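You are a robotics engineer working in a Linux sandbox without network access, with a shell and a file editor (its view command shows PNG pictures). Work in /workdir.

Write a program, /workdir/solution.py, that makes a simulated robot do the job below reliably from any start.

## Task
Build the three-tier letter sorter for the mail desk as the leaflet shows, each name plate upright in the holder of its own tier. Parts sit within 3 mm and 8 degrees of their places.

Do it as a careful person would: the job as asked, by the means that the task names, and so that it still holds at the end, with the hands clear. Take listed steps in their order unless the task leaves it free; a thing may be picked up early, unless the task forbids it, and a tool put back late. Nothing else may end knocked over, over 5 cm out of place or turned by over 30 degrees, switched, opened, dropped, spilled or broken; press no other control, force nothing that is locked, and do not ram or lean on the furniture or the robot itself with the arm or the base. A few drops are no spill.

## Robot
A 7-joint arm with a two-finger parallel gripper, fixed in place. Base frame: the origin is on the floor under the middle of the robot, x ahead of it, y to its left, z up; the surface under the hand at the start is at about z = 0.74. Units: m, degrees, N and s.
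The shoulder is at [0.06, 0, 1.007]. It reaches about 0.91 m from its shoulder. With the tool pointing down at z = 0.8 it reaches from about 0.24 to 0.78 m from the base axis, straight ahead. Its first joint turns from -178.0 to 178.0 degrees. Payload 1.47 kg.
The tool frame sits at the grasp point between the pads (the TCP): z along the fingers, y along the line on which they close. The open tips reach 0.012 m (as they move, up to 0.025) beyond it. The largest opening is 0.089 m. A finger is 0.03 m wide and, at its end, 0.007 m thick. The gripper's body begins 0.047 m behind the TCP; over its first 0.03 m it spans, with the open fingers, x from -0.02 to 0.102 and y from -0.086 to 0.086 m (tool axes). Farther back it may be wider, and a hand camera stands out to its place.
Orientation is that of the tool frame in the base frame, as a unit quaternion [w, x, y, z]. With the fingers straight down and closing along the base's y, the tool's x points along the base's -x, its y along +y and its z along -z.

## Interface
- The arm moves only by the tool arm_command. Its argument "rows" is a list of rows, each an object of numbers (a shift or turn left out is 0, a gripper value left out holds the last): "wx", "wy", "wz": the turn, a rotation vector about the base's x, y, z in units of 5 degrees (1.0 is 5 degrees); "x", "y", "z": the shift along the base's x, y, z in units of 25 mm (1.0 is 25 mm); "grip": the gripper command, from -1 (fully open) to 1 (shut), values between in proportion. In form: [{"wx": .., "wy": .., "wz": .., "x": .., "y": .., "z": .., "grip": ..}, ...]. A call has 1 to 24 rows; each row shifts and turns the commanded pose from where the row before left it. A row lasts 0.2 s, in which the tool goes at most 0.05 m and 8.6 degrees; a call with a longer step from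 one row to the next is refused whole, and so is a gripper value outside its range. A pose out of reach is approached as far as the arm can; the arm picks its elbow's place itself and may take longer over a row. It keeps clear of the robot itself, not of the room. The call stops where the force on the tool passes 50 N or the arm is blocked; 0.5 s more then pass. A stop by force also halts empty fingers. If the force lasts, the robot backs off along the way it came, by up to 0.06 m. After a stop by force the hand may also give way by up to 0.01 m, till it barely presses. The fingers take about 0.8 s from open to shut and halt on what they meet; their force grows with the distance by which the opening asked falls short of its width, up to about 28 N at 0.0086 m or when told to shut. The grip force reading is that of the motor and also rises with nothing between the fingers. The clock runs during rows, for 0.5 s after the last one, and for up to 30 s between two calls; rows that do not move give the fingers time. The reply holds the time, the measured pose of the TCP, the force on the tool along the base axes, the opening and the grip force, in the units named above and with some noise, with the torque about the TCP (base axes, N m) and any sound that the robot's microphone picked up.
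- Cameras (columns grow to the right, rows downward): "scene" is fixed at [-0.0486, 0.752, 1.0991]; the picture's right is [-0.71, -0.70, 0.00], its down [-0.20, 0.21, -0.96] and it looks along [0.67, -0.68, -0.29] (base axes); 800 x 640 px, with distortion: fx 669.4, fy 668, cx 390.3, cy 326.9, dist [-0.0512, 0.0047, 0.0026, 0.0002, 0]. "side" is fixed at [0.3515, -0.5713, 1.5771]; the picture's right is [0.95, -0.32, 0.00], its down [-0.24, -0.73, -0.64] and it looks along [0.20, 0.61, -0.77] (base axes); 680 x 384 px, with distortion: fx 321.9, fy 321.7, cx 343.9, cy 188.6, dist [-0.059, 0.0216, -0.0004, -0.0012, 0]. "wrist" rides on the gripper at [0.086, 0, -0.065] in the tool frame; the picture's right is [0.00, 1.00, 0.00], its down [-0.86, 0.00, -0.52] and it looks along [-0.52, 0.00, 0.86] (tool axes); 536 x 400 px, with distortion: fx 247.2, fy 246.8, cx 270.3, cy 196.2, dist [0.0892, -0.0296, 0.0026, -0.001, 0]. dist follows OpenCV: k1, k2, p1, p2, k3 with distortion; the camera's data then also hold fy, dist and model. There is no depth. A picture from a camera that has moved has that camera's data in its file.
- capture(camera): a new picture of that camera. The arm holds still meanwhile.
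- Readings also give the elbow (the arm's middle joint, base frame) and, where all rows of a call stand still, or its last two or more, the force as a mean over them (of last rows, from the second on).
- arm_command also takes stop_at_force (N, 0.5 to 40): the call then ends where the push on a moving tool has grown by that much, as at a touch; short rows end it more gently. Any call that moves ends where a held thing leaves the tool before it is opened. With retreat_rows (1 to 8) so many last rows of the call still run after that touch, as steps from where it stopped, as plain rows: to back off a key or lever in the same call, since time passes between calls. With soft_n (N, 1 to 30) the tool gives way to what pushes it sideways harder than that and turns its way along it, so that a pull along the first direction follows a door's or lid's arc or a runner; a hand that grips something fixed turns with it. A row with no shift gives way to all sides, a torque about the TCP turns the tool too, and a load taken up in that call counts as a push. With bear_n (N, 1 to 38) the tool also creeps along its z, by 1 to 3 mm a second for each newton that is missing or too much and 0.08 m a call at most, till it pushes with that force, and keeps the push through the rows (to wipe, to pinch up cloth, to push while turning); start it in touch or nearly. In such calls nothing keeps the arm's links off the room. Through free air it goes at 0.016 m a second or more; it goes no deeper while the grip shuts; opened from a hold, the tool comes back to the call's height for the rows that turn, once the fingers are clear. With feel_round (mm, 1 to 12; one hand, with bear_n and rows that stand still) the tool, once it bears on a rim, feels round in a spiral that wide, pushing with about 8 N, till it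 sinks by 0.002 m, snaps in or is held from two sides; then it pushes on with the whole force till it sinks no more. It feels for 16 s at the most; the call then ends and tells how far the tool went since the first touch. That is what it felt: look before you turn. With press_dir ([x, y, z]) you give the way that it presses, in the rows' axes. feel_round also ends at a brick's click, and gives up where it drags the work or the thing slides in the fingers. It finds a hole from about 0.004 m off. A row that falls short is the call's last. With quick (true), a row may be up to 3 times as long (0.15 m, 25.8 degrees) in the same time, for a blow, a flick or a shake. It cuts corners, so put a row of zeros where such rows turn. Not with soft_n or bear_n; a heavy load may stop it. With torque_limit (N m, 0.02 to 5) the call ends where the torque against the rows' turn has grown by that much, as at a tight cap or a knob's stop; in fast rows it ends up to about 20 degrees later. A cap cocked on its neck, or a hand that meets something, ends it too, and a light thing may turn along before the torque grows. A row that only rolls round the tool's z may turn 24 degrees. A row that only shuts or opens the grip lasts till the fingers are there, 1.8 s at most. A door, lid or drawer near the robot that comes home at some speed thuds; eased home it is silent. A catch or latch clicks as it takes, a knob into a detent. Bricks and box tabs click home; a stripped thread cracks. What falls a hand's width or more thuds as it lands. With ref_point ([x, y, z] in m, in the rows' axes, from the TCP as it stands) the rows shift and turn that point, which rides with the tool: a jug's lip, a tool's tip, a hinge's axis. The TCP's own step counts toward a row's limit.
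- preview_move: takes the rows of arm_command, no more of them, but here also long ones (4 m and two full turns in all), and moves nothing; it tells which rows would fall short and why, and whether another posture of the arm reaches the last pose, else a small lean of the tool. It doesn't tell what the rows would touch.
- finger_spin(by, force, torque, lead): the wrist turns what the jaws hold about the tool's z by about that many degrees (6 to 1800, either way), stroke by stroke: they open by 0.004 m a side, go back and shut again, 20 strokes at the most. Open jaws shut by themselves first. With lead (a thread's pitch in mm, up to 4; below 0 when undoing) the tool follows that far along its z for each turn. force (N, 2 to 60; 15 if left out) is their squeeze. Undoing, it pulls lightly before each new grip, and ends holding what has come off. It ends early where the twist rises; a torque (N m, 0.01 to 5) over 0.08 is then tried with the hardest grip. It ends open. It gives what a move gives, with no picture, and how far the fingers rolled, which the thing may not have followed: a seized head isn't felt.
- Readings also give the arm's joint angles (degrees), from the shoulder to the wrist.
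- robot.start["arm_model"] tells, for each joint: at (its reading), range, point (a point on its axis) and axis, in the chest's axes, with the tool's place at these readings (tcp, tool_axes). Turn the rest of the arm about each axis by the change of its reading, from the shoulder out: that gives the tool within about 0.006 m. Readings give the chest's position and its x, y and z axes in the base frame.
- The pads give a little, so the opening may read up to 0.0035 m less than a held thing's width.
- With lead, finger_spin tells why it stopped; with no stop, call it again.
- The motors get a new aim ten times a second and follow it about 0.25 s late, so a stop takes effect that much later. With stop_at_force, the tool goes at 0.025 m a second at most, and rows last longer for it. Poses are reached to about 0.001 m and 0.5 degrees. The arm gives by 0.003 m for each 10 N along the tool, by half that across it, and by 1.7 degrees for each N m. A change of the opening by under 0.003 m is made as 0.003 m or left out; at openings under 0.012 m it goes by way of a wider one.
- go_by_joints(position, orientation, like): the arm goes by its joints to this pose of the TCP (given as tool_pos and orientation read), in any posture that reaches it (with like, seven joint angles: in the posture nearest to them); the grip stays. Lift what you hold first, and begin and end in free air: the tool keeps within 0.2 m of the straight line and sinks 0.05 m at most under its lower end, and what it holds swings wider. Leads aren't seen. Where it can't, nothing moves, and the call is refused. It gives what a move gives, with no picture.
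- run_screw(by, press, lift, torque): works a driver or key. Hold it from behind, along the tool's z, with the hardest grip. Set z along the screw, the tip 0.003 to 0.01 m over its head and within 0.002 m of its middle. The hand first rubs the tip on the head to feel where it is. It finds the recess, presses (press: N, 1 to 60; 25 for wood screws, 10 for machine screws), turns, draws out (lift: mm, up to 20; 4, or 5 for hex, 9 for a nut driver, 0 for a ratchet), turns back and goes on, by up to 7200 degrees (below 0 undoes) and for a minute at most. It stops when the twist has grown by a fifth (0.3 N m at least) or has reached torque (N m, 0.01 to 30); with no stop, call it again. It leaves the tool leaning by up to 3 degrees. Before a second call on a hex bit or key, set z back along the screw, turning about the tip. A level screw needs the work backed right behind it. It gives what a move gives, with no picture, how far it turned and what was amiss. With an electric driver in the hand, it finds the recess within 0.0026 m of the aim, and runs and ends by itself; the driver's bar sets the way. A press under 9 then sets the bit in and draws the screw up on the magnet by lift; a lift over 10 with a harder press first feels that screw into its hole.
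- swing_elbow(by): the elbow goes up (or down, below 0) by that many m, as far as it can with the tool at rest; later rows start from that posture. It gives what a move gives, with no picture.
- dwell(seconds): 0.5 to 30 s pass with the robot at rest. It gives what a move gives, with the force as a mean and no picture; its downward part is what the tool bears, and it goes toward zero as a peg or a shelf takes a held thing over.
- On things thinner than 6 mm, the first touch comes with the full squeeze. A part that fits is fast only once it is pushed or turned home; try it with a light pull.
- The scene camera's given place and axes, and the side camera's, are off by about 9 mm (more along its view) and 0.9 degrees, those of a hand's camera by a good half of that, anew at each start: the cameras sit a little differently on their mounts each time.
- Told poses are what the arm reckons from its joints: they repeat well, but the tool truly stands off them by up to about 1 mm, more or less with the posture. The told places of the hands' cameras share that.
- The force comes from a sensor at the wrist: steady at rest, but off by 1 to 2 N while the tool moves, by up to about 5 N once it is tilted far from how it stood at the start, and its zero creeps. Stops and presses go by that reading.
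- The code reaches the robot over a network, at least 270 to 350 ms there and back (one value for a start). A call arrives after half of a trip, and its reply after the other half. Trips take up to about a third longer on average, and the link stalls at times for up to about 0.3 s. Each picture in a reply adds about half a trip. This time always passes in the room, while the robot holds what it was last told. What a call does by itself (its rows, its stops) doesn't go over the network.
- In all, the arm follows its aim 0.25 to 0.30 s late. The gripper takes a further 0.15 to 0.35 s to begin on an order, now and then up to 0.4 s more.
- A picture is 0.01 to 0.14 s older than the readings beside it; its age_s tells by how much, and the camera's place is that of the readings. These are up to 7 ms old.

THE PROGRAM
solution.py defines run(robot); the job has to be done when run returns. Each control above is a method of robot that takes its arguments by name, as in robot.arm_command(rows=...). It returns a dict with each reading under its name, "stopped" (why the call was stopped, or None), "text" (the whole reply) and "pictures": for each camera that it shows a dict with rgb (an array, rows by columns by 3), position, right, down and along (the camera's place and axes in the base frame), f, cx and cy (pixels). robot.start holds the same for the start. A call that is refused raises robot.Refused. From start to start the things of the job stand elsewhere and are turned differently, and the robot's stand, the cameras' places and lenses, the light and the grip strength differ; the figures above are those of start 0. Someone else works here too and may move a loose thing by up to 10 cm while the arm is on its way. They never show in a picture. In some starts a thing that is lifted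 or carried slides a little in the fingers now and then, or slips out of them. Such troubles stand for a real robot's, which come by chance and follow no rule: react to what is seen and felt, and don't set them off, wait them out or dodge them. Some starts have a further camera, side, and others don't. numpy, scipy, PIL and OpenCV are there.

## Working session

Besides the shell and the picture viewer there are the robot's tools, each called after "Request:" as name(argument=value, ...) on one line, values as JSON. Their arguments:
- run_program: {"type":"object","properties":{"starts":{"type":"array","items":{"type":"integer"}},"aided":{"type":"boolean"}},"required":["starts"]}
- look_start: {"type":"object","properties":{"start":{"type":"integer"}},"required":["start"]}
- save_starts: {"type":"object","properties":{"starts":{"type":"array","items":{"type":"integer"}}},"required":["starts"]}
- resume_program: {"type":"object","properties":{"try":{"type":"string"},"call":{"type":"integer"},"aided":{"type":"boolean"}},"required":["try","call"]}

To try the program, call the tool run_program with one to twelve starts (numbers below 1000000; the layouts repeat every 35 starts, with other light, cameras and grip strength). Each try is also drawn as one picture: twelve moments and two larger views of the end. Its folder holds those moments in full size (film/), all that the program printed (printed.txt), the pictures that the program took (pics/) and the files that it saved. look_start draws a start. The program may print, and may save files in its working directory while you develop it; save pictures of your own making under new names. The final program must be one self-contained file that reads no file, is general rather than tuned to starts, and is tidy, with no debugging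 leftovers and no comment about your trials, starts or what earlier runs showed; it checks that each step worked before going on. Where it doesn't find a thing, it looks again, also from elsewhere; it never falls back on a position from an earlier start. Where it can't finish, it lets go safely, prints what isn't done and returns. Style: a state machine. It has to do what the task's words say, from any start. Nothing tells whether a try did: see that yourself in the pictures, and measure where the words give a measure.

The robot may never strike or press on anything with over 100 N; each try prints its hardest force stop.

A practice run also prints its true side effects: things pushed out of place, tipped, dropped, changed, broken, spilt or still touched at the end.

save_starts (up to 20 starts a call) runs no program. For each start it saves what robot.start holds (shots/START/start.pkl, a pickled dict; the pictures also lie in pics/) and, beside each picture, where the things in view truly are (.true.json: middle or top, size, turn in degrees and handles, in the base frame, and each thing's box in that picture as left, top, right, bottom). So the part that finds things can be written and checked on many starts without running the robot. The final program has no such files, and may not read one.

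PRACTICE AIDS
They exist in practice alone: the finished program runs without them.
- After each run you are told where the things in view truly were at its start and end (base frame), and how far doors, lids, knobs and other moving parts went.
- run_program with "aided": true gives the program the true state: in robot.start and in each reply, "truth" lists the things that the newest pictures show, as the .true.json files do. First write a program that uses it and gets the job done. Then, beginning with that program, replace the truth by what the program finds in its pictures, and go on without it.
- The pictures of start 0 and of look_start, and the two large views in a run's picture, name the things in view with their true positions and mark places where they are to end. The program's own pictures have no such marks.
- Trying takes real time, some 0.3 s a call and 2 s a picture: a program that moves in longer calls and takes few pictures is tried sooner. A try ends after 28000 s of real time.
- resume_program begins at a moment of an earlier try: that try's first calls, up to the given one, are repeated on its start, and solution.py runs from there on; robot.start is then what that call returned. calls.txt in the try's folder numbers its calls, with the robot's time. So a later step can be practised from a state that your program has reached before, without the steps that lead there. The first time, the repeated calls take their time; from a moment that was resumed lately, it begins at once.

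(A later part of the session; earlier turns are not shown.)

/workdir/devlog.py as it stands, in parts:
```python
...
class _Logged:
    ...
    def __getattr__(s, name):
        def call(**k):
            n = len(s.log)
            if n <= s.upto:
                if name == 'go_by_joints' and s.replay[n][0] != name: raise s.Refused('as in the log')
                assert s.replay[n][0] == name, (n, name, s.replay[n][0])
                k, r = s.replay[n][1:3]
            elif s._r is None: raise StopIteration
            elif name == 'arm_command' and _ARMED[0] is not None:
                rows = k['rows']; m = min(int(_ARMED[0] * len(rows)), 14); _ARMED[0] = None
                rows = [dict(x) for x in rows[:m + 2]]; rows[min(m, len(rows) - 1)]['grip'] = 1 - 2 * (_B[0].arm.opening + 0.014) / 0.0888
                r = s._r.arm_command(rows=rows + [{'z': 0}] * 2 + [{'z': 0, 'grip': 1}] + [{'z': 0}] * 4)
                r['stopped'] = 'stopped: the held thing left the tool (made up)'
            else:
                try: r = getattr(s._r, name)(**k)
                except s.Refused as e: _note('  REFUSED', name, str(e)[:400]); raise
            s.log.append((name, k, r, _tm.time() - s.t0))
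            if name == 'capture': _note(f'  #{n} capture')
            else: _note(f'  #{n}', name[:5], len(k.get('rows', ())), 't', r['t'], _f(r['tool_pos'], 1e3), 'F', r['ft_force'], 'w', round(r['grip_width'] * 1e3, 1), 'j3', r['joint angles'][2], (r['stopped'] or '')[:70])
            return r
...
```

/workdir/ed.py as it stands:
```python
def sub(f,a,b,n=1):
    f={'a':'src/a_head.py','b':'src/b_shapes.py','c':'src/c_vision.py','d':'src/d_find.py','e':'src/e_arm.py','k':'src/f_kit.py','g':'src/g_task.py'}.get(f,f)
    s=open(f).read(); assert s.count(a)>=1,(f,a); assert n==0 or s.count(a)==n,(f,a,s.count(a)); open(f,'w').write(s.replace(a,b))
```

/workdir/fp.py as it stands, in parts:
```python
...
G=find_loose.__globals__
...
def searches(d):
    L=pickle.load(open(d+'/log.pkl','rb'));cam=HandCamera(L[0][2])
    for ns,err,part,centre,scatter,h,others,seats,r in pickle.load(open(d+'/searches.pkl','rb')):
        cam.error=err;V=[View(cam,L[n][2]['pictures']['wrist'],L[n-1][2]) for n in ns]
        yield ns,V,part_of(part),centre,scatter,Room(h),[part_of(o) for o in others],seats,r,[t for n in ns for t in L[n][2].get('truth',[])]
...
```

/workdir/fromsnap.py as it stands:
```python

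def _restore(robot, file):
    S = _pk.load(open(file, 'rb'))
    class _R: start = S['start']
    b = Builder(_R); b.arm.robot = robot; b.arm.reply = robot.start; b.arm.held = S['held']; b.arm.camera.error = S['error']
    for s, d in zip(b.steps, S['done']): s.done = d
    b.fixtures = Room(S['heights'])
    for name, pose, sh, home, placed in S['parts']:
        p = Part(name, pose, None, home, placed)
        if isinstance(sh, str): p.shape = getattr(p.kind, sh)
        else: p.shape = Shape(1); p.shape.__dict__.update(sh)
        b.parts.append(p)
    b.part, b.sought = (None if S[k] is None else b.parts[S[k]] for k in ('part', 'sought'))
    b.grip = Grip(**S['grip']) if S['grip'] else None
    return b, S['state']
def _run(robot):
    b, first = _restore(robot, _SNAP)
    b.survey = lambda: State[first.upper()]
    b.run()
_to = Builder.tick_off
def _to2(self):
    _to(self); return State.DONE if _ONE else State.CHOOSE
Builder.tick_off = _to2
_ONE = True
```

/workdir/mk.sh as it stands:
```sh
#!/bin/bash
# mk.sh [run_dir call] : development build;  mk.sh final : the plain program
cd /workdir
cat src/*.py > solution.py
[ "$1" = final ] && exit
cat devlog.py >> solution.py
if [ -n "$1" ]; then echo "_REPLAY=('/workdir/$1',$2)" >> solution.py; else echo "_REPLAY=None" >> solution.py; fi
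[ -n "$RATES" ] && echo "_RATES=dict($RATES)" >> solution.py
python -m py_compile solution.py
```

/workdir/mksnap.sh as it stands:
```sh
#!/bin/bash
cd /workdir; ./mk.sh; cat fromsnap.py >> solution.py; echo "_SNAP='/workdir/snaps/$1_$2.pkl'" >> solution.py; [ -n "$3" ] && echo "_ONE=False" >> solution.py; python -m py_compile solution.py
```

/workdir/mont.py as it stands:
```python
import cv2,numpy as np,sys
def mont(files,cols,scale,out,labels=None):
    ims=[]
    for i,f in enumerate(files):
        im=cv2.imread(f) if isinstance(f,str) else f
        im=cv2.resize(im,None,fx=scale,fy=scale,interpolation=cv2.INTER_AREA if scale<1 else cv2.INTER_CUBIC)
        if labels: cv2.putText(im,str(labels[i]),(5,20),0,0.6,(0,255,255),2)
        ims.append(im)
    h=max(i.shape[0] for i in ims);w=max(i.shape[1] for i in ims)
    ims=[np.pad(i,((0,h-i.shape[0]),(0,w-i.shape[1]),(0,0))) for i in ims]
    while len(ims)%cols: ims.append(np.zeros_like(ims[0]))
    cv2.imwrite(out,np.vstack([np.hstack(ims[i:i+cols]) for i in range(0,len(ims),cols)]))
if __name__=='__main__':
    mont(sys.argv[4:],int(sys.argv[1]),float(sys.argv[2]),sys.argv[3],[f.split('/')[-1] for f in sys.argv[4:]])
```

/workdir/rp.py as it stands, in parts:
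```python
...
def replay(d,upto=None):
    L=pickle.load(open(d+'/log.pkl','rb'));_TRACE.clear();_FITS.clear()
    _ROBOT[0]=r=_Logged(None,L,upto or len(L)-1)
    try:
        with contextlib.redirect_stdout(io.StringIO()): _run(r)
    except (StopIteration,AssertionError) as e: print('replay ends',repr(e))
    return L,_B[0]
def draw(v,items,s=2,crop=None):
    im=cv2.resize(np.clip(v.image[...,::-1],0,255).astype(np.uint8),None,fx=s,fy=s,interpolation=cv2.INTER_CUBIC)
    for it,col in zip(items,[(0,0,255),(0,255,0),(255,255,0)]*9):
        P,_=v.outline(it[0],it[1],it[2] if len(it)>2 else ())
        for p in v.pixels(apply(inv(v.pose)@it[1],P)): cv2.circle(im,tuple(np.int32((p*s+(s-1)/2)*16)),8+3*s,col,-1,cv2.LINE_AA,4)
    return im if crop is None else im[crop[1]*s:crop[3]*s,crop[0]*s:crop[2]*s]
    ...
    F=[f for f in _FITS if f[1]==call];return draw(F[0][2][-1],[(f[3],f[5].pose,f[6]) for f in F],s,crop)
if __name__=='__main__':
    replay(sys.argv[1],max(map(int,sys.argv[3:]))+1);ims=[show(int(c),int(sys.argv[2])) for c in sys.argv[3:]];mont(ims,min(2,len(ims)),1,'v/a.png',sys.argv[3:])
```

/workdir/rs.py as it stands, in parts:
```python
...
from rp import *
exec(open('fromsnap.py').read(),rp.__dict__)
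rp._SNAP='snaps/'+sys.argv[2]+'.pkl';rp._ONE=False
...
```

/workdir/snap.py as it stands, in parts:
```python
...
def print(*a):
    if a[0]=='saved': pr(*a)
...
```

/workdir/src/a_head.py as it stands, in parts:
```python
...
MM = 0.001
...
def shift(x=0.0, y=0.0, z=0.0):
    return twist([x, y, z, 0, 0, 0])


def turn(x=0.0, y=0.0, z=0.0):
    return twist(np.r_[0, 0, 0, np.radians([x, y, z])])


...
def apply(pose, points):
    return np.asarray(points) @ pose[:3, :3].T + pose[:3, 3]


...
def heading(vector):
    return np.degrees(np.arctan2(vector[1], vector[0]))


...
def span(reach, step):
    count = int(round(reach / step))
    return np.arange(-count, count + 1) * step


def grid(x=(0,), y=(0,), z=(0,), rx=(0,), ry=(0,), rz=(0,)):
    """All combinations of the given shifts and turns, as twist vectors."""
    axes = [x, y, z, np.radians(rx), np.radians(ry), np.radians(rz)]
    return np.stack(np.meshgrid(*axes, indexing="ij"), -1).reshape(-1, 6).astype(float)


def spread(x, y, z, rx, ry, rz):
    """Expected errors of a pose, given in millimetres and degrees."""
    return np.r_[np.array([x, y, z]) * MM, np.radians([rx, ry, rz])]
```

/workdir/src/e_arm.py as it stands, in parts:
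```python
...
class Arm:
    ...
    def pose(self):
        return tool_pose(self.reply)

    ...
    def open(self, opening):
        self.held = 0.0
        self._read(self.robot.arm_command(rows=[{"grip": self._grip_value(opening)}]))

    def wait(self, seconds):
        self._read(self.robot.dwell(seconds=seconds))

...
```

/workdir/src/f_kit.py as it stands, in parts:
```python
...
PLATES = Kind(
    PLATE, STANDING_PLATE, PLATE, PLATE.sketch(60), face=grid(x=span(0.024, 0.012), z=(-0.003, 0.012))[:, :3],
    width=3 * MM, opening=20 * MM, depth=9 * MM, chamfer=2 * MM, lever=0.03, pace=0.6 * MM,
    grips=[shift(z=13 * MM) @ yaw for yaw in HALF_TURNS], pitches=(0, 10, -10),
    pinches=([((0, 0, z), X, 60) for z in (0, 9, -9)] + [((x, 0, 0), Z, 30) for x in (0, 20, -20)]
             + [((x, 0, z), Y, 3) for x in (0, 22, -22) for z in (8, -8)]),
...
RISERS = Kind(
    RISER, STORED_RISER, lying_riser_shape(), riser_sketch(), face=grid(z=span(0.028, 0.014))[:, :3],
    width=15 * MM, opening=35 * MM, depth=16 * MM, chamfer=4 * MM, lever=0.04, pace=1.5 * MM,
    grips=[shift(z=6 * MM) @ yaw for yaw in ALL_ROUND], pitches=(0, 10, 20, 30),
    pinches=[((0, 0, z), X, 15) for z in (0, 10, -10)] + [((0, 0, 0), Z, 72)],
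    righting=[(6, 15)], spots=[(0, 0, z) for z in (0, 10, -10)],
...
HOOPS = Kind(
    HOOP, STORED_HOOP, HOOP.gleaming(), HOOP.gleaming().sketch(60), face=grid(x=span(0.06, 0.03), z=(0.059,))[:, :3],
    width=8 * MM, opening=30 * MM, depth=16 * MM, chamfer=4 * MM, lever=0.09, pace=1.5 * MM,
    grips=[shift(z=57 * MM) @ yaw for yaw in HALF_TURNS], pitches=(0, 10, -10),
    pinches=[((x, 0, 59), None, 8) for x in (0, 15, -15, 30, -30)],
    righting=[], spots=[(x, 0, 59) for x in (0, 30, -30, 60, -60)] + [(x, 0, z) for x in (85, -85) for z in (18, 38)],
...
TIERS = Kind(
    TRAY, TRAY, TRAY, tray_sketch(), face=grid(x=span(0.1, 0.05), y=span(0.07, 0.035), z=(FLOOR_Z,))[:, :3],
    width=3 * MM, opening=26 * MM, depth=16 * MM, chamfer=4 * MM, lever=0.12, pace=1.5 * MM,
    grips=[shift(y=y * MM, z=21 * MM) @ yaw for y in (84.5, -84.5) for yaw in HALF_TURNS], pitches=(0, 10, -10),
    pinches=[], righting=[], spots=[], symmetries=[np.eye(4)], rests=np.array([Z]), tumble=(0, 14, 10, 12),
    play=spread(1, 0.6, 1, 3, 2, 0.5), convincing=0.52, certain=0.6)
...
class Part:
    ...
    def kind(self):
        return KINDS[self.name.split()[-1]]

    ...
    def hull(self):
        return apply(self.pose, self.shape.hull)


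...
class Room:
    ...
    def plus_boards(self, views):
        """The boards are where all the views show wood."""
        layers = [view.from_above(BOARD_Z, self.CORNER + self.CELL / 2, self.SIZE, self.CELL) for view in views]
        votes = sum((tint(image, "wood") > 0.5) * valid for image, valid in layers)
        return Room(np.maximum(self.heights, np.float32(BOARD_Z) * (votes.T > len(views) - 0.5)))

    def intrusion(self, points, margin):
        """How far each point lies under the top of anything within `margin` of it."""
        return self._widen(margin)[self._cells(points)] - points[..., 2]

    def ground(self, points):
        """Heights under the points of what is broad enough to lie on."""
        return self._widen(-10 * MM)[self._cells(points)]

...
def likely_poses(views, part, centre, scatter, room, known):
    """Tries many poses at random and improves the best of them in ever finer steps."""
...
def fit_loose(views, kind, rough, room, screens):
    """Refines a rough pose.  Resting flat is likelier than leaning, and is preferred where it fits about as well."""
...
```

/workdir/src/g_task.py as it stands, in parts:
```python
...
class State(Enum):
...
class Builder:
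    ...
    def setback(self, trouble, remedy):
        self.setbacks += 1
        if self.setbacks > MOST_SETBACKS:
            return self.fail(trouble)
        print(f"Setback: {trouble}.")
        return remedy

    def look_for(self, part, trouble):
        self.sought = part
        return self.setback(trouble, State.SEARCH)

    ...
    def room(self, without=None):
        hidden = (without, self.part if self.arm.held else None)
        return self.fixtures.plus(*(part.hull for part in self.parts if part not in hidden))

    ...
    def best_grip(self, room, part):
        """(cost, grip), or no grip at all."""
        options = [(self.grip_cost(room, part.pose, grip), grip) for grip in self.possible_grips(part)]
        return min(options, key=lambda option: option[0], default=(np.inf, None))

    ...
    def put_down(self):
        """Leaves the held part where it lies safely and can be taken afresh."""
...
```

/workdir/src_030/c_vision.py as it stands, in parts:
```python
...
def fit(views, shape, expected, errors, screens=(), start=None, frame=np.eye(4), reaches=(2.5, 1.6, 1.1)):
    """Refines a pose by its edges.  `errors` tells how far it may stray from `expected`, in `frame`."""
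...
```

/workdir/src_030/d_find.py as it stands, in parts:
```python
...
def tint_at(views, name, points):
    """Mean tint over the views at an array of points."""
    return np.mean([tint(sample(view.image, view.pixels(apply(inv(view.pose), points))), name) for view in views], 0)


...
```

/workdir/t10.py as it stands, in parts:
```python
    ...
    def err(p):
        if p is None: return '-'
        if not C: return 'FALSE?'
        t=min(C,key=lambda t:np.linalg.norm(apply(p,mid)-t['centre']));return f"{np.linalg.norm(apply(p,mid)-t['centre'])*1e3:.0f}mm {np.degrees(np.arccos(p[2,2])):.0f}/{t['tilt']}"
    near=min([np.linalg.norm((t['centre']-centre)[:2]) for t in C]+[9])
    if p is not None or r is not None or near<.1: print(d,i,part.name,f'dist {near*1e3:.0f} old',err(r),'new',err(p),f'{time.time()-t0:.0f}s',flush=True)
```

View /workdir/v/a.png

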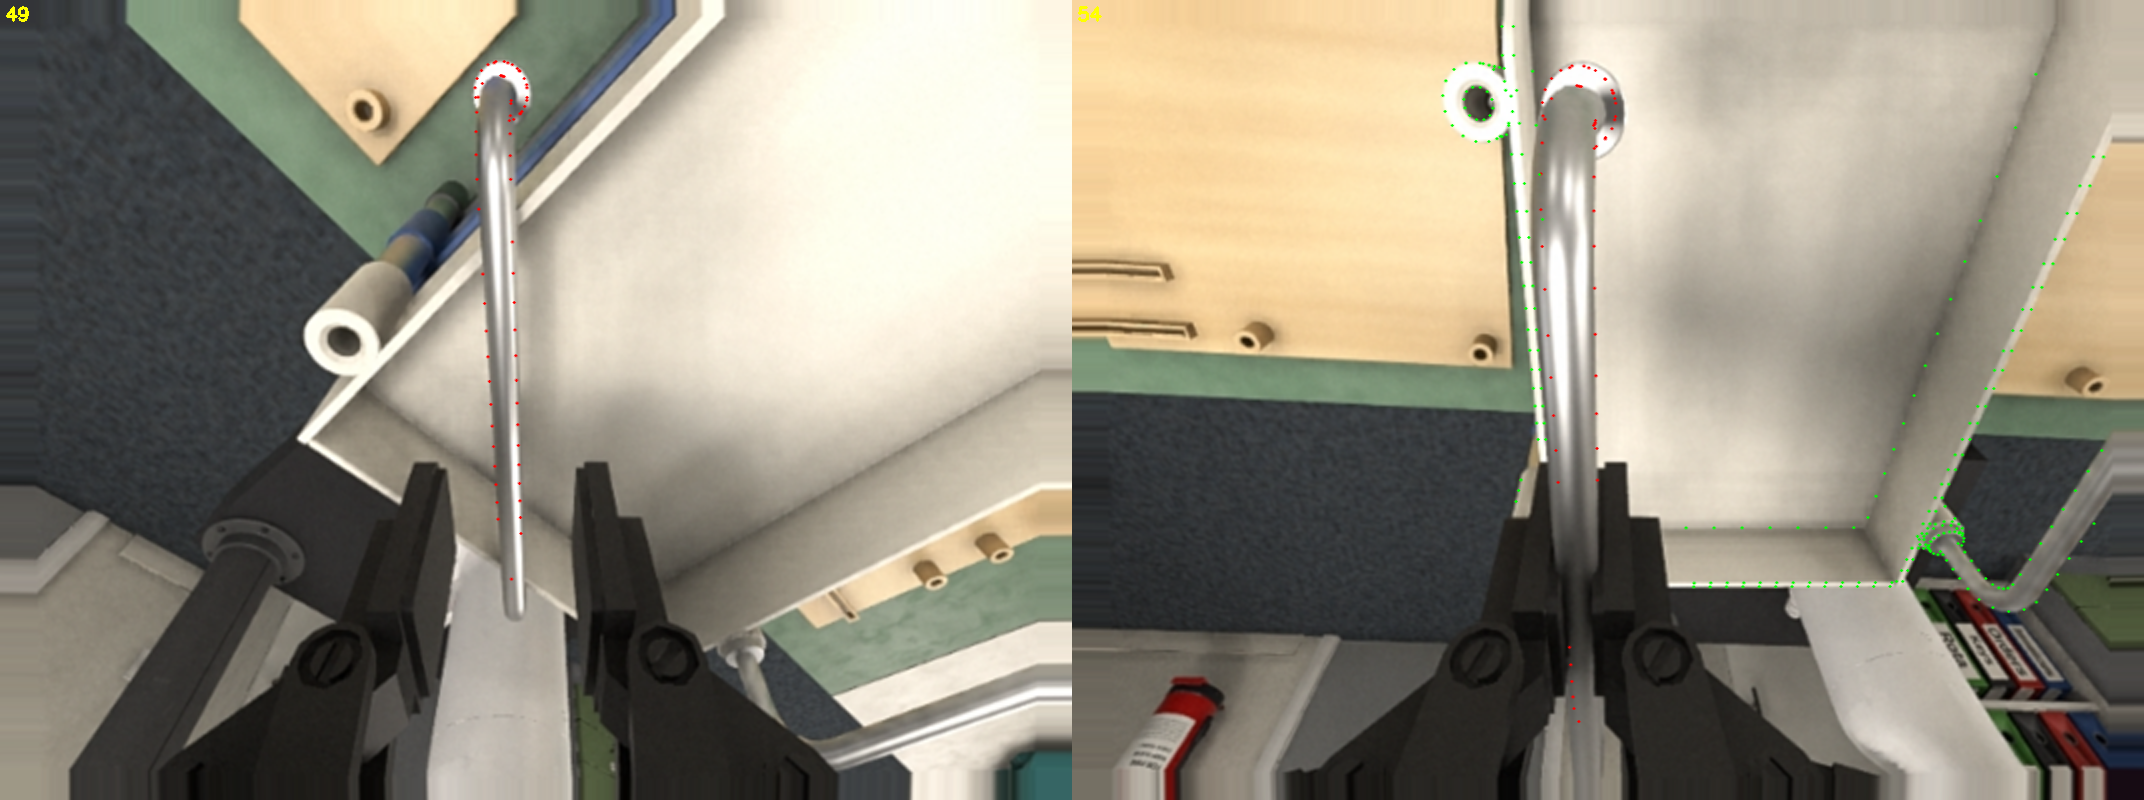

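```bash
cd /workdir; cat > rs2.py <<'E'
"""rs2.py RUN SNAP call : draws the search that ended at that call"""
import rp,sys
from rp import *
exec(open('fromsnap.py').read(),rp.__dict__)
rp._SNAP='snaps/'+sys.argv[2]+'.pkl';rp._ONE=False
S=[];f0=rp.find_loose
def fl(*a): p=f0(*a);S.append((a,p));return p
rp.find_loose=fl
L,b=replay('runs/'+sys.argv[1],int(sys.argv[3]))
(views,part,centre,scatter,room,others,seats),p=S[-1]
screens=[(o.shape,o.pose) for o in others if o.kind is TIERS]
if __name__=='__main__':
    for dz in (0,8,16,20):
        r=fit(views,part.kind.shape,shift(z=dz*MM)@p,spread(3,3,3,5,5,5),screens);print(dz,r.pose[:3,3]*1e3,r.pose[:3,2],r.support,r.count)
    for r in likely_poses(views,part,centre,scatter,room,[(o.shape,o.pose) for o in others]):
        q=fit_loose(views,part.kind,r.pose,room,screens);print(r.pose[:3,3]*1e3,r.pose[:3,2],round(r.support,2),'>',q.pose[:3,3]*1e3,round(q.support,2),q.count)
    mont([draw(v,[(part.kind.shape,p,screens)],2,(120,60,420,340)) for v in views],3,1,'v/a.png',list('abc'))
E
rm -f v/a.png; python rs2.py 032_start48 031_start48_309 47
```

```text
replay ends StopIteration()
0 [269.69 212.65 868.82] [0.05 0.01 1.  ] 0.659933570173306 299
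8 [269.13 212.28 876.64] [ 0.06 -0.    1.  ] 0.6325454409001375 312
16 [269.47 212.99 883.51] [ 0.02 -0.02  1.  ] 0.5648922695544454 327
20 [269.73 212.44 888.99] [ 0.03 -0.01  1.  ] 0.5691102148470102 336
[268.28 215.78 886.3 ] [ 0.   -0.01  1.  ] 0.48 > [267.74 215.44 886.07] 0.79 326
[268.67 213.91 880.53] [0.04 0.04 1.  ] 0.41 > [267.93 214.06 883.28] 0.7 314
```

View /workdir/v/a.png

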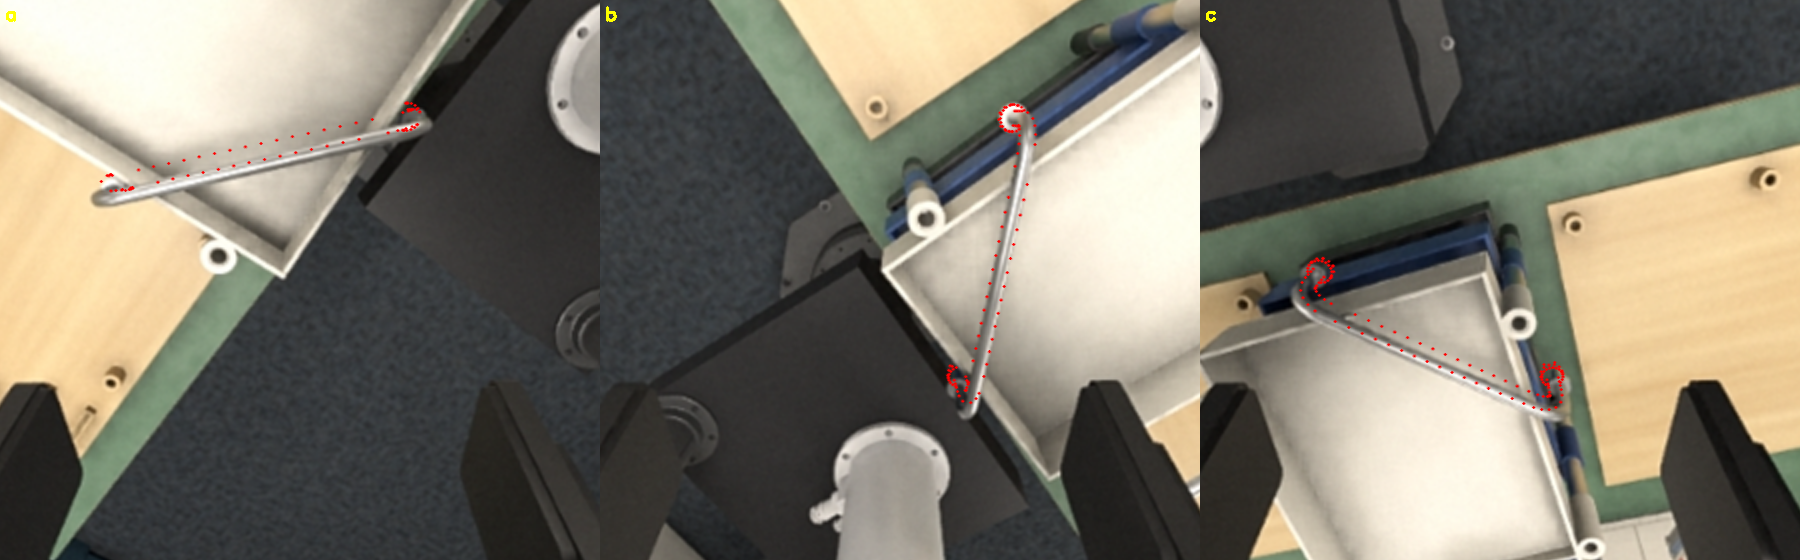

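```bash
cd /workdir; python - <<'E'
from ed import sub
sub('k','''    fallen[:, 2, 3] += (room.ground(points) - points[..., 2]).max(1) + random.exponential(3 * MM, len(fallen))
''','''    on_ground = (room.ground(points) - points[..., 2]).max(1) + random.exponential(3 * MM, len(fallen))
    fallen[:, 2, 3] += np.where(askew[count // 5:] > 1.1, room.intrusion(points, 4 * MM).max(1), on_ground)
''')
sub('g','''        self.arm.wait(6 if self.part.kind is HOOPS else 1)
        return self.look_for(self.part, f"the {self.part.name} has to be taken afresh")''','''        part = self.part
        self.arm.wait(6 if part.kind is HOOPS else 1)
        if part.kind is HOOPS:
            part.pose = shift(*apply(part.pose, 0.059 * Z) - 0.059 * Z) @ turn(z=heading(part.pose[:3, 0]))
        return self.look_for(part, f"the {part.name} has to be taken afresh")''')
sub('g','''        if not self.put_down():
            return self.setback(f"the {self.part.name} did not get to a resting place", State.SET_DOWN)
        part = self.part
''','''        """A plate or riser is laid flat, a tier goes back to its board, and a hoop swings down to hang upright."""
        part = self.part
        if not self.put_down():
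            return self.setback(f"the {part.name} did not get to a resting place", State.SET_DOWN)
''')
E
./mksnap.sh 031_start121 337
```

```text
(no output)
```

Request:
resume_program(try="031_start121", call=337, aided=true)

```text
start 121: the program ran to its end; ended at 1156 s after 63 calls; force stops 0; side effects: none; picture: runs/033_start121/film.png
truly, at the start (base frame, m): black letter tier middle [0.472, 0.067, 0.76], turned -88.0 degrees; blue letter tier middle [0.473, 0.305, 0.768], turned -90.0 degrees; tier riser middle [0.4, 0.479, 0.786], turned -90.0 degrees; tier riser middle [0.455, 0.479, 0.786], turned -90.0 degrees; tier riser middle [0.51, 0.48, 0.786], turned -90.0 degrees; tier riser middle [0.565, 0.48, 0.786], turned -90.0 degrees; carrying hoop middle [0.305, 0.3, 0.781], turned 0.0 degrees; red name plate middle [0.303, 0.468, 0.763], turned -90.0 degrees; yellow name plate middle [0.348, 0.468, 0.763], turned -90.0 degrees; white letter tier middle [0.483, -0.17, 0.768], turned -89.0 degrees; tier riser middle [0.414, -0.345, 0.786], turned -89.0 degrees; tier riser middle [0.469, -0.345, 0.786], turned -89.0 degrees; tier riser middle [0.524, -0.344, 0.786], turned -89.0 degrees; tier riser middle [0.579, -0.343, 0.786], turned -89.0 degrees; carrying hoop middle [0.315, -0.169, 0.781], turned 1.0 degrees; green name plate middle [0.334, -0.336, 0.763], turned -89.0 degrees
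truly, at the end (base frame, m): black letter tier middle [0.472, 0.068, 0.76], turned -88.0 degrees; blue letter tier middle [0.473, 0.068, 0.84], turned -88.0 degrees; tier riser middle [0.559, 0.165, 0.8], turned -88.0 degrees; tier riser middle [0.565, -0.023, 0.8], turned 37.0 degrees; tier riser middle [0.389, 0.159, 0.8], turned 110.0 degrees; tier riser middle [0.395, -0.029, 0.8], turned -119.0 degrees; carrying hoop middle [0.305, 0.3, 0.781], turned 0.0 degrees; red name plate middle [0.353, 0.064, 0.759], turned -88.0 degrees; yellow name plate middle [0.353, 0.063, 0.839], turned -88.0 degrees; white letter tier middle [0.484, -0.17, 0.768], turned -89.0 degrees; tier riser middle [0.56, 0.164, 0.88], turned 15.0 degrees; tier riser middle [0.566, -0.024, 0.88], turned -48.0 degrees; tier riser middle [0.524, -0.344, 0.786], turned -89.0 degrees; tier riser middle [0.579, -0.343, 0.786], turned -89.0 degrees; carrying hoop middle [0.315, -0.169, 0.781], turned 1.0 degrees; green name plate middle [0.334, -0.336, 0.763], turned -89.0 degrees
Setback: the fingers did not get hold of the riser.
Setback: the riser lay too close to something to be gripped.
Setback: the riser has to be taken afresh.
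```

```bash
cd /workdir; cat > dg.sh <<'E'
grep -v "capture\|follow_stack\|goal\|find_loose" runs/$1/trace.txt | awk '/^[A-Z]/{p=0} /^('"${2:-DRAG}"')/{p=1} p||!/#|^[A-Z]/' | cut -c1-140
E
bash dg.sh 033_start121 'DRAG|GRASP' | head -36; ./mksnap.sh 031_start130 262
```

```text
    stroke cost 879 vs grip 427 start [ 579.2 -230.   791.1] -77 way [-24.4  -5.5   0. ] part [ 571.6 -242.   759.3] [ 1.   0.2 -0. ]
GRASP riser onto the blue tier [after call 2]
    grip riser ready False w 0.015 cost 148 427 lean 25 part [ 571.6 -242.   759.3] [ 1.   0.2 -0. ]
  #3 arm_c 24 t 979.9 [ 555.7 -246.2  809.4] F [-2.4, 0.7, -0.5] w 27.4 j3 -32.0 stopped in row 7: the force on the tool changed by as much 
  #4 arm_c 1 t 980.9 [ 556.  -245.9  809.8] F [-2.4, 1.0, 0.4] w 27.4 j3 -32.0 
  #5 arm_c 4 t 982.5 [ 556.1 -246.1  859.3] F [-1.2, 1.3, -0.3] w 27.4 j3 -33.3 
!! the fingers did not get hold of the riser
    found ('[ 546.4 -233.   759. ]', '[1.  0.1 0. ]', -174)
    stroke cost 194 vs grip 218 start [ 554.8 -221.7  791.1] -82 way [-24.7  -3.6   0. ] part [ 546.4 -233.   759.3] [ 1.   0.1 -0. ]
DRAG riser onto the blue tier [after call 11]
  #12 arm_c 24 t 1012.1 [ 555.8 -221.2  848.3] F [-0.6, 0.2, -0.2] w 0.0 j3 -20.2 
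  #13 arm_c 4 t 1013.7 [ 555.6 -220.5  842.1] F [-0.4, 0.6, -0.5] w 0.0 j3 -20.9 
  #14 arm_c 24 t 1019.3 [ 554.2 -221.6  793.5] F [-0.4, 0.6, -0.2] w 0.0 j3 -19.5 
  #15 arm_c 18 t 1021.6 [ 554.1 -221.6  791.2] F [-0.7, 0.5, 0.1] w 0.0 j3 -19.4 stopped in row 7: the force on the tool changed by as much 
  #16 arm_c 13 t 1025.0 [ 531.7 -225.3  791.1] F [0.9, 0.9, 3.7] w 0.0 j3 -20.0 
  #17 arm_c 6 t 1027.0 [ 529.3 -225.3  838. ] F [-0.5, 0.6, -0.6] w 0.0 j3 -22.1 
!! the riser lay too close to something to be gripped
    found ('[ 521.8 -237.8  759.2]', '[-1.  -0.1  0. ]', -168)
GRASP riser onto the blue tier [after call 25]
    grip riser ready False w 0.07200000000000001 cost 128 191 lean 0 part [ 521.8 -237.8  759.3] [-1.  -0.1  0. ]
  #26 arm_c 24 t 1062.7 [ 521.2 -227.8  773.5] F [0.1, 0.8, -0.3] w 83.9 j3 -28.8 
  #27 arm_c 18 t 1066.7 [ 521.6 -227.9  766.3] F [-0.2, 0.9, 0.4] w 83.9 j3 -28.3 stopped in row 16: the force on the tool changed by as muc
  #28 arm_c 5 t 1068.6 [ 520.2 -227.7  769.7] F [-0.3, 0.8, -0.7] w 83.9 j3 -28.6 
  #29 arm_c 1 t 1070.7 [ 520.5 -227.9  770.8] F [-0.7, 0.8, 1.9] w 72.0 j3 -28.7 
  #30 arm_c 4 t 1072.3 [ 519.8 -228.   795.4] F [-0.3, 1.0, -0.4] w 72.0 j3 -30.5 
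!! the riser has to be taken afresh
    found ('[504.9  53.5 831. ]', '[ 0.9 -0.5  0. ]', -29)
GRASP riser onto the blue tier [after call 45]
    grip riser ready True w 0.015 cost 0 2 lean 52 part [504.9  53.5 831. ] [ 0.9 -0.5  0. ]
  #46 arm_c 24 t 1122.7 [490.4  61.6 853.2] F [-1.4, 0.1, -0.3] w 26.6 j3 39.2 
  #47 arm_c 18 t 1125.2 [490.3  61.6 851.1] F [-1.5, 0.1, 0.6] w 26.6 j3 39.2 stopped in row 8: the force on the tool changed by as much as 
  #48 arm_c 2 t 1126.4 [490.4  61.4 851.1] F [-1.3, -0.1, 0.2] w 26.6 j3 39.2 
  #49 arm_c 1 t 1128.0 [491.4  62.1 851.1] F [-0.8, 0.5, 0.3] w 14.8 j3 39.4 
  #50 arm_c 4 t 1129.7 [491.2  61.3 876.3] F [-1.3, 0.2, -0.7] w 14.8 j3 38.2 
    measure_hold n=93 s=0.66 d [-0.9 -0.5  0.9 -0.4  0.   0. ] at [565.4 -21.1 917.5] 32.0
    refit n=491 s=0.66 d [-0.4 -0.4 -0.3 -0.1 -0.   0.1] at [478.   68.1 819.2] 2.0
```

Request:
resume_program(try="031_start130", call=262, aided=true)

```text
start 130: the program ran to its end; ended at 815 s after 34 calls; force stops 0; side effects: none; picture: runs/034_start130/film.png
truly, at the start (base frame, m): black letter tier middle [0.479, 0.067, 0.76], turned 85.0 degrees; blue letter tier middle [0.577, 0.314, 0.768], turned -90.0 degrees; tier riser middle [0.505, 0.488, 0.786], turned -90.0 degrees; tier riser middle [0.56, 0.488, 0.786], turned -90.0 degrees; tier riser middle [0.615, 0.488, 0.786], turned -90.0 degrees; tier riser middle [0.67, 0.488, 0.786], turned -90.0 degrees; carrying hoop middle [0.408, 0.31, 0.781], turned 0.0 degrees; red name plate middle [0.408, 0.478, 0.763], turned -90.0 degrees; yellow name plate middle [0.453, 0.478, 0.763], turned -90.0 degrees; white letter tier middle [0.577, -0.174, 0.768], turned -90.0 degrees; tier riser middle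 [0.505, -0.348, 0.786], turned -90.0 degrees; tier riser middle [0.56, -0.348, 0.786], turned -90.0 degrees; tier riser middle [0.615, -0.348, 0.786], turned -90.0 degrees; tier riser middle [0.67, -0.348, 0.786], turned -90.0 degrees; carrying hoop middle [0.408, -0.17, 0.781], turned 0.0 degrees; green name plate middle [0.425, -0.338, 0.763], turned -90.0 degrees
truly, at the end (base frame, m): black letter tier middle [0.48, 0.067, 0.76], turned 85.0 degrees; blue letter tier middle [0.48, 0.068, 0.84], turned 85.0 degrees; tier riser middle [0.382, -0.018, 0.8], turned -126.0 degrees; tier riser middle [0.398, 0.169, 0.8], turned -96.0 degrees; tier riser middle [0.551, -0.033, 0.8], turned 149.0 degrees; tier riser middle [0.568, 0.154, 0.8], turned -95.0 degrees; carrying hoop middle [0.408, 0.31, 0.781], turned 0.0 degrees; red name plate middle [0.599, 0.058, 0.759], turned -95.0 degrees; yellow name plate middle [0.6, 0.058, 0.839], turned -95.0 degrees; white letter tier middle [0.576, -0.176, 0.768], turned -90.0 degrees; tier riser middle [0.383, -0.018, 0.88], turned 6.0 degrees; tier riser middle [0.399, 0.169, 0.88], turned -10.0 degrees; tier riser middle [0.615, -0.348, 0.786], turned -90.0 degrees; tier riser middle [0.67, -0.348, 0.786], turned -90.0 degrees; carrying hoop middle [0.408, -0.17, 0.781], turned 0.0 degrees; green name plate middle [0.425, -0.338, 0.763], turned -90.0 degrees
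Setback: the riser has to be taken afresh.
```

```bash
cd /workdir; python - <<'E'
from ed import sub
sub('g','''            afterward = self.best_grip(room, dragged)[0] + 2e4 * max(0, room.intrusion(dragged.hull, 0).max() - 3 * MM)
''','''            core = 0.6 * dragged.hull + 0.4 * dragged.hull.mean(0)
            afterward = self.best_grip(room, dragged)[0] + 500 * (room.intrusion(core, 0).max() > 3 * MM)
''')
E
ls -la runs/*/searches.pkl | awk '{print $5,$9}' | tr '\n' ' '; cat fp.py dump.py; grep -n "found\|^LOST" runs/031_start112/trace.txt | cut -c1-120| tail -22
```

```text
25444347 runs/020_start110/searches.pkl 13046700 runs/020_start48/searches.pkl 29451706 runs/021_start99/searches.pkl 31277901 runs/022_start112/searches.pkl 55107152 runs/022_start48/searches.pkl 25382509 runs/022_start70/searches.pkl 47604938 runs/022_start99/searches.pkl 61070432 runs/031_start112/searches.pkl 21123149 runs/031_start121/searches.pkl 62383548 runs/031_start130/searches.pkl 30406004 runs/031_start48/searches.pkl 4049493 runs/031_start70/searches.pkl 13832562 runs/031_start99/searches.pkl """scores of true and false finds"""
from dr import *
G=find_loose.__globals__
def part_of(t):
    n,pose,home,placed,s=t;k=KINDS[n.split()[-1]]
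    if isinstance(s,dict): sh=Shape(4);sh.__dict__.update(s)
    else: sh=getattr(k,s)
    return Part(n,pose,sh,home,placed)
def searches(d):
    L=pickle.load(open(d+'/log.pkl','rb'));cam=HandCamera(L[0][2])
    for ns,err,part,centre,scatter,h,others,seats,r in pickle.load(open(d+'/searches.pkl','rb')):
        cam.error=err;V=[View(cam,L[n][2]['pictures']['wrist'],L[n-1][2]) for n in ns]
        yield ns,V,part_of(part),centre,scatter,Room(h),[part_of(o) for o in others],seats,r,[t for n in ns for t in L[n][2].get('truth',[])]
def cands(V,part,centre,scatter,room,others):
    kind=part.kind;known=[(o.shape,o.pose) for o in others];screens=[(o.shape,o.pose) for o in others if o.kind is TIERS];out=[]
    E=[widen(v.strange_edges(known),1.2) for v in V]
    for pose in [x.pose for x in likely_poses(V,part,centre,scatter,room,known)]:
        r=fit(V,kind.shape if lean_of(pose)<25 else kind.fallen,pose,spread(3,3,3,5,5,5),screens)
        if r.count>100 and has_colour(V,part,r.pose):
            hull=np.vstack([o.hull for o in others if len(o.hull)])
            near=np.linalg.norm(apply(r.pose,kind.face)[:,None]-hull,axis=2).min(1)
            per=[fit([v],kind.shape if lean_of(pose)<25 else kind.fallen,r.pose,spread(.01,.01,.01,.01,.01,.01),screens,reaches=(1.1,)).support for v in V]
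            out.append((r.support,r.count,agreement(V,E,part,pose[None],room)[0],near.min()*1e3,min(per),r.pose))
    return sorted(out,key=lambda o:-o[0])
def fmt(o): return f"s{o[0]:.2f} n{o[1]} a{o[2]:.2f} near{o[3]:.0f} worst{o[4]:.2f}"
if __name__=='__main__':
  if sys.argv[1]=='true':
    for tag,name,P,V,parts,t in samples():
        if name!='riser': continue
        C=cands(V,Part(name,P,RISER,P),P[:3,3],.08,Room().plus(*(p.hull for p in parts)),parts)
        print(tag,*[('T ' if np.linalg.norm(o[5][:3,3]-t['centre'])<.006 else 'F ')+fmt(o) for o in C[:1]])
  else:
    for d in sys.argv[1:]:
      for ns,V,part,centre,scatter,room,others,seats,r,T in searches(d):
        C=cands(V,Part('riser',shift(*centre[:2],.786),RISER,None),centre,.08,room,others)
        if C and C[0][0]>.4: print(ns[0],fmt(C[0]),(C[0][5][:3,3]*1e3).round(),min((round(np.linalg.norm(C[0][5][:3,3]-t['centre'])*1e3),t['name']) for t in T))
"""dump.py RUN...: replays with the run's own code and stores the inputs of every find_loose call"""
import sys,pickle,os
from rp import *
import rp
G=replay.__globals__
def plain(p): return (p.name,p.pose,p.home,p.placed,'stored' if p.shape is p.kind.stored else 'shape' if p.shape is p.kind.shape else dict(p.shape.__dict__))
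for d in sys.argv[1:]:
    out=[];inner=G['_find_loose']
    def rec(views,part,centre,scatter,room,others,seats):
        r=inner(views,part,centre,scatter,room,others,seats)
        log=G['_ROBOT'][0].log;ns=[i for i,l in enumerate(log) if l[0]=='capture'][-len(views):]
        out.append((ns,views[0].camera.error,plain(part),centre,scatter,room.heights,[plain(o) for o in others],seats,r));return r
    G['_find_loose']=rec;replay(d);G['_find_loose']=inner
    pickle.dump(out,open(d+'/searches.pkl','wb'));print(d,len(out))
248:    found None
257:    found None
267:    found None
276:    found ('[553.6 132.6 776.9]', '[0.3 0.1 0.9]', 175)
296:    found ('[552.6 133.2 774.7]', '[-0.1  0.1 -1. ]', -6)
314:    found None
325:    found ('[525.2  48.4 757.7]', '[-0.4  0.8  0.4]', 165)
344:    found ('[574.7  63.1 769.2]', '[-0.1  0.2  1. ]', 42)
365:    found None
374:    found None
382:    found None
390:    found ('[643.5 116.4 776.3]', '[0.2 0.7 0.7]', 62)
409:    found None
418:    found None
432:    found ('[671.6 149.8 753.7]', '[-0.4  0.  -0.9]', -128)
452:    found None
460:    found ('[653.6 121.1 741.4]', '[-0.7  0.7 -0. ]', 97)
478:    found ('[655.7 126.3 741.4]', '[-0.7  0.7  0. ]', -149)
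495:    found None
503:    found None
519:    found ('[654.  128.8 757.8]', '[-0.2  0.2 -1. ]', -139)
537:    found ('[663.1 153.  750.5]', '[-0.2  0.1 -1. ]', -133)
```

```bash
cd /workdir; cat > t25.py <<'E'
"""present finder on stored searches, with extra measures"""
from fp import *
import time
for d in sys.argv[1:]:
  d,*sel=d.split(':');dd=glob.glob('runs/'+d+'*')[0]
  for i,(ns,V,part,centre,scatter,room,others,seats,r,T) in enumerate(searches(dd)):
    key=part.name.split();C=[t for t in T if all(k in t['name'] for k in key)]
    C=[t for t in C if not any(o.kind is part.kind and np.linalg.norm(o.pose[:2,3]-t['centre'][:2])<.005 for o in others)]
    mid=(part.kind.shape.hull.max(0)+part.kind.shape.hull.min(0))/2
    if part.kind is RISERS: C=[t for t in C if not(t['tilt']<2 and min(abs(t['centre'][2]-z) for z in (.8,.88))<.0025 and not any(np.linalg.norm(s[:3,3]-t['centre'])<.01 for s in seats))]
    near=min([np.linalg.norm((t['centre']-centre)[:2]) for t in C]+[9])
    if sel and not eval(sel[0]): continue
    if r is None and near>.1: continue
    room=room.plus_boards(V);p=G['_find_loose'](V,part,centre,scatter,room,others,seats)
    def err(p):
        if p is None: return '-'
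        if not C: return 'FALSE'
        t=min(C,key=lambda t:np.linalg.norm(apply(p,mid)-t['centre']));return f"{np.linalg.norm(apply(p,mid)-t['centre'])*1e3:.0f}mm"
    def extra(p):
        if p is None: return ''
        hull=apply(p,part.kind.shape.hull);s=f'hover {-room.intrusion(hull,4*MM).max()*1e3:.0f} sunk {(room.ground(hull)-hull[:,2]).max()*1e3:.0f}'
        if part.kind is PLATES:
            sides=[grid(x=span(.024,.012),z=(k*.022,))[:,:3] for k in(1,-1)]+[grid(x=(k*.037,),z=span(.01,.005))[:,:3] for k in (1,-1)]
            s+=f' tint {tint_at(V,part.colour,apply(p,part.kind.face)[None]).mean():.2f} halo '+' '.join(f'{tint_at(V,part.colour,apply(p,q)[None]).mean():.2f}' for q in sides)
        return s
    print(d,i,part.name,f'dist {near*1e3:.0f} old',err(r),'new',err(p),extra(p),flush=True)
E
export OMP_NUM_THREADS=1; (python t25.py 020_start110 020_start48 021_start99 022_start112 022_start48 022_start70 > v/1.txt 2>&1 & python t25.py 031_start112 022_start99 031_start121 031_start130 031_start48 031_start70 031_start99 > v/2.txt 2>&1; wait); cat v/1.txt v/2.txt | grep plate | sed 's/_start/_/'; echo; cat v/1.txt v/2.txt | grep -v plate | grep -v "new [0-3]mm" | sed 's/_start/_/'; cat v/1.txt v/2.txt | grep -v plate | grep "new [0-3]mm" | awk '{print $(NF-2)"/"$NF}' | tr '\n' ' '
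```

```text
Still running in the background as job /tmp/bash_jobs.1000/d6c3b51d36a2 (pid 21988).
```

```bash
cat /tmp/bash_jobs.1000/d6c3b51d36a2/stdout | cut -c1-130
```

```text
021_99 7 yellow plate dist 32 old 1mm new 1mm hover -0 sunk 0 tint 0.88 halo 0.00 0.00 0.00 0.00
021_99 8 yellow plate dist 10 old 1mm new 1mm hover -1 sunk 1 tint 0.68 halo 0.00 0.00 0.00 0.00
021_99 9 yellow plate dist 1 old 1mm new 1mm hover -1 sunk 1 tint 0.86 halo 0.00 0.00 0.00 0.00
022_112 0 red plate dist 135 old 68mm new 4mm hover -16 sunk -1 tint 0.53 halo 0.25 0.60 0.12 0.34
022_112 1 red plate dist 64 old 1mm new 1mm hover -8 sunk -0 tint 0.54 halo 0.00 0.26 0.00 0.00
022_112 2 red plate dist 11 old 1mm new 1mm hover -0 sunk 0 tint 0.60 halo 0.00 0.00 0.00 0.00
031_112 8 red plate dist 783 old 1094mm new - 
031_112 11 red plate dist 1132 old 1339mm new - 
031_112 12 red plate dist 1105 old 1346mm new - 
031_112 14 red plate dist 1100 old 1351mm new 1353mm hover 3 sunk -3 tint 0.33 halo 0.00 0.07 0.47 0.41
031_112 18 red plate dist 1019 old 1297mm new 1297mm hover 8 sunk -8 tint 0.75 halo 0.12 0.27 0.00 0.20
031_112 19 red plate dist 1039 old 1295mm new 1295mm hover 13 sunk -13 tint 0.92 halo 0.35 0.14 0.21 0.00
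031_112 21 red plate dist 1038 old 1349mm new 1346mm hover 1 sunk -1 tint 0.53 halo 0.00 0.19 0.58 0.60
031_112 22 red plate dist 1117 old 1351mm new 1347mm hover 1 sunk -1 tint 0.77 halo 0.17 0.17 0.13 0.00
031_112 26 red plate dist 1025 old 1326mm new - 
031_112 29 red plate dist 1115 old 1294mm new 1312mm hover -8 sunk 4 tint 0.66 halo 0.33 0.33 0.13 0.54
031_112 31 red plate dist 1052 old 1305mm new 1308mm hover -8 sunk 0 tint 0.30 halo 0.00 0.00 0.20 0.40
031_112 32 red plate dist 1074 old 1301mm new - 
031_112 35 red plate dist 1110 old 1308mm new 1302mm hover -26 sunk 4 tint 0.50 halo 0.00 0.00 0.05 0.15
031_112 36 red plate dist 1067 old 1287mm new 1287mm hover -27 sunk 5 tint 0.34 halo 0.12 0.19 0.42 0.23
022_99 17 yellow plate dist 49 old 1mm new 1mm hover -37 sunk 1 tint 0.75 halo 0.00 0.00 0.00 0.00
022_99 18 yellow plate dist 1 old 1mm new 1mm hover -37 sunk 1 tint 0.67 halo 0.00 0.00 0.00 0.00
022_99 19 yellow plate dist 1 old 1mm new 1mm hover -37 sunk 1 tint 0.67 halo 0.00 0.00 0.00 0.00
022_99 20 yellow plate dist 104 old 1mm new 1mm hover -36 sunk 0 tint 0.91 halo 0.00 0.00 0.00 0.00
022_99 21 yellow plate dist 1 old 1mm new 1mm hover -0 sunk 0 tint 0.89 halo 0.00 0.00 0.00 0.00
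022_99 22 yellow plate dist 46 old 1mm new 1mm hover -36 sunk 0 tint 0.68 halo 0.00 0.00 0.00 0.00
031_48 0 green plate dist 34 old 1mm new 1mm hover -0 sunk -8 tint 0.90 halo 0.00 0.00 0.00 0.00
031_48 1 green plate dist 6 old 1mm new 1mm hover -0 sunk 0 tint 0.57 halo 0.00 0.00 0.00 0.00
031_99 0 red plate dist 23 old - new - 
031_99 1 red plate dist 23 old 1mm new 1mm hover -2 sunk -7 tint 0.69 halo 0.11 0.00 0.00 0.00
031_99 2 red plate dist 3 old 1mm new 1mm hover -4 sunk -0 tint 0.58 halo 0.00 0.00 0.00 0.00
031_99 4 yellow plate dist 13 old 1mm new 1mm hover -0 sunk -8 tint 0.80 halo 0.19 0.22 0.06 0.00

020_48 0 riser dist 110 old 199mm new - 
020_48 1 riser dist 100 old - new - 
020_48 2 riser dist 100 old - new - 
020_48 3 riser dist 53 old - new - 
020_48 4 riser dist 68 old - new - 
020_48 5 riser dist 162 old 185mm new - 
020_48 6 riser dist 185 old 392mm new - 
021_99 0 riser dist 2 old - new - 
021_99 1 riser dist 2 old - new - 
021_99 5 riser dist 118 old 37mm new - 
022_112 4 white tier dist 18 old - new 6mm hover -23 sunk -10
022_112 5 white tier dist 18 old - new 6mm hover -37 sunk -0
031_121 1 riser dist 45 old - new - 
031_121 3 riser dist 18 old - new - 
031_121 7 riser dist 15 old - new - 
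031_121 8 riser dist 15 old - new - 
031_130 5 riser dist 31 old - new - 
031_130 7 riser dist 1 old - new - 
031_130 9 riser dist 2 old 1mm new - 
031_130 10 riser dist 1 old - new - 
031_130 12 riser dist 3 old - new - 
031_130 14 riser dist 1 old - new - 
031_130 16 riser dist 1 old - new - 
031_130 18 riser dist 1 old - new - 
031_130 20 riser dist 1 old - new - 
031_130 22 riser dist 20 old - new - 
031_130 23 riser dist 20 old - new - 
031_48 4 hoop dist 32 old 4mm new 4mm hover -44 sunk 8
031_48 6 hoop dist 31 old - new - 
031_48 7 hoop dist 31 old 1mm new 6mm hover -40 sunk 6
-6/0 -12/3 -0/-0 0/-0 0/-0 -0/0 -0/0 -10/-8 -4/-8 -4/-8 -4/-8 -4/-8 -20/-2 -20/-2 -36/0 0/-0 -1/1 -0/0 -0/-0 -1/1 -1/1 -0/-0 -1/1 
```

```bash
cd /workdir; python - <<'E'
from ed import sub
sub('devlog.py',"[{'z': 0}] * 2 + [{'z': 0, 'grip': 1}]","[{'z': 0}] * 4 + [{'z': 0, 'grip': 1}]")
sub('devlog.py',"len(rows)), 14)","len(rows)), 12)")
E
awk 'length>120{print FILENAME": "FNR}' src/*.py; rm -rf src_035; cp -r src src_035; RATES="riser=0.2,plate=0.3,hoop=0.4,tier=0.3" ./mk.sh
```

```text
src/g_task.py: 552
```

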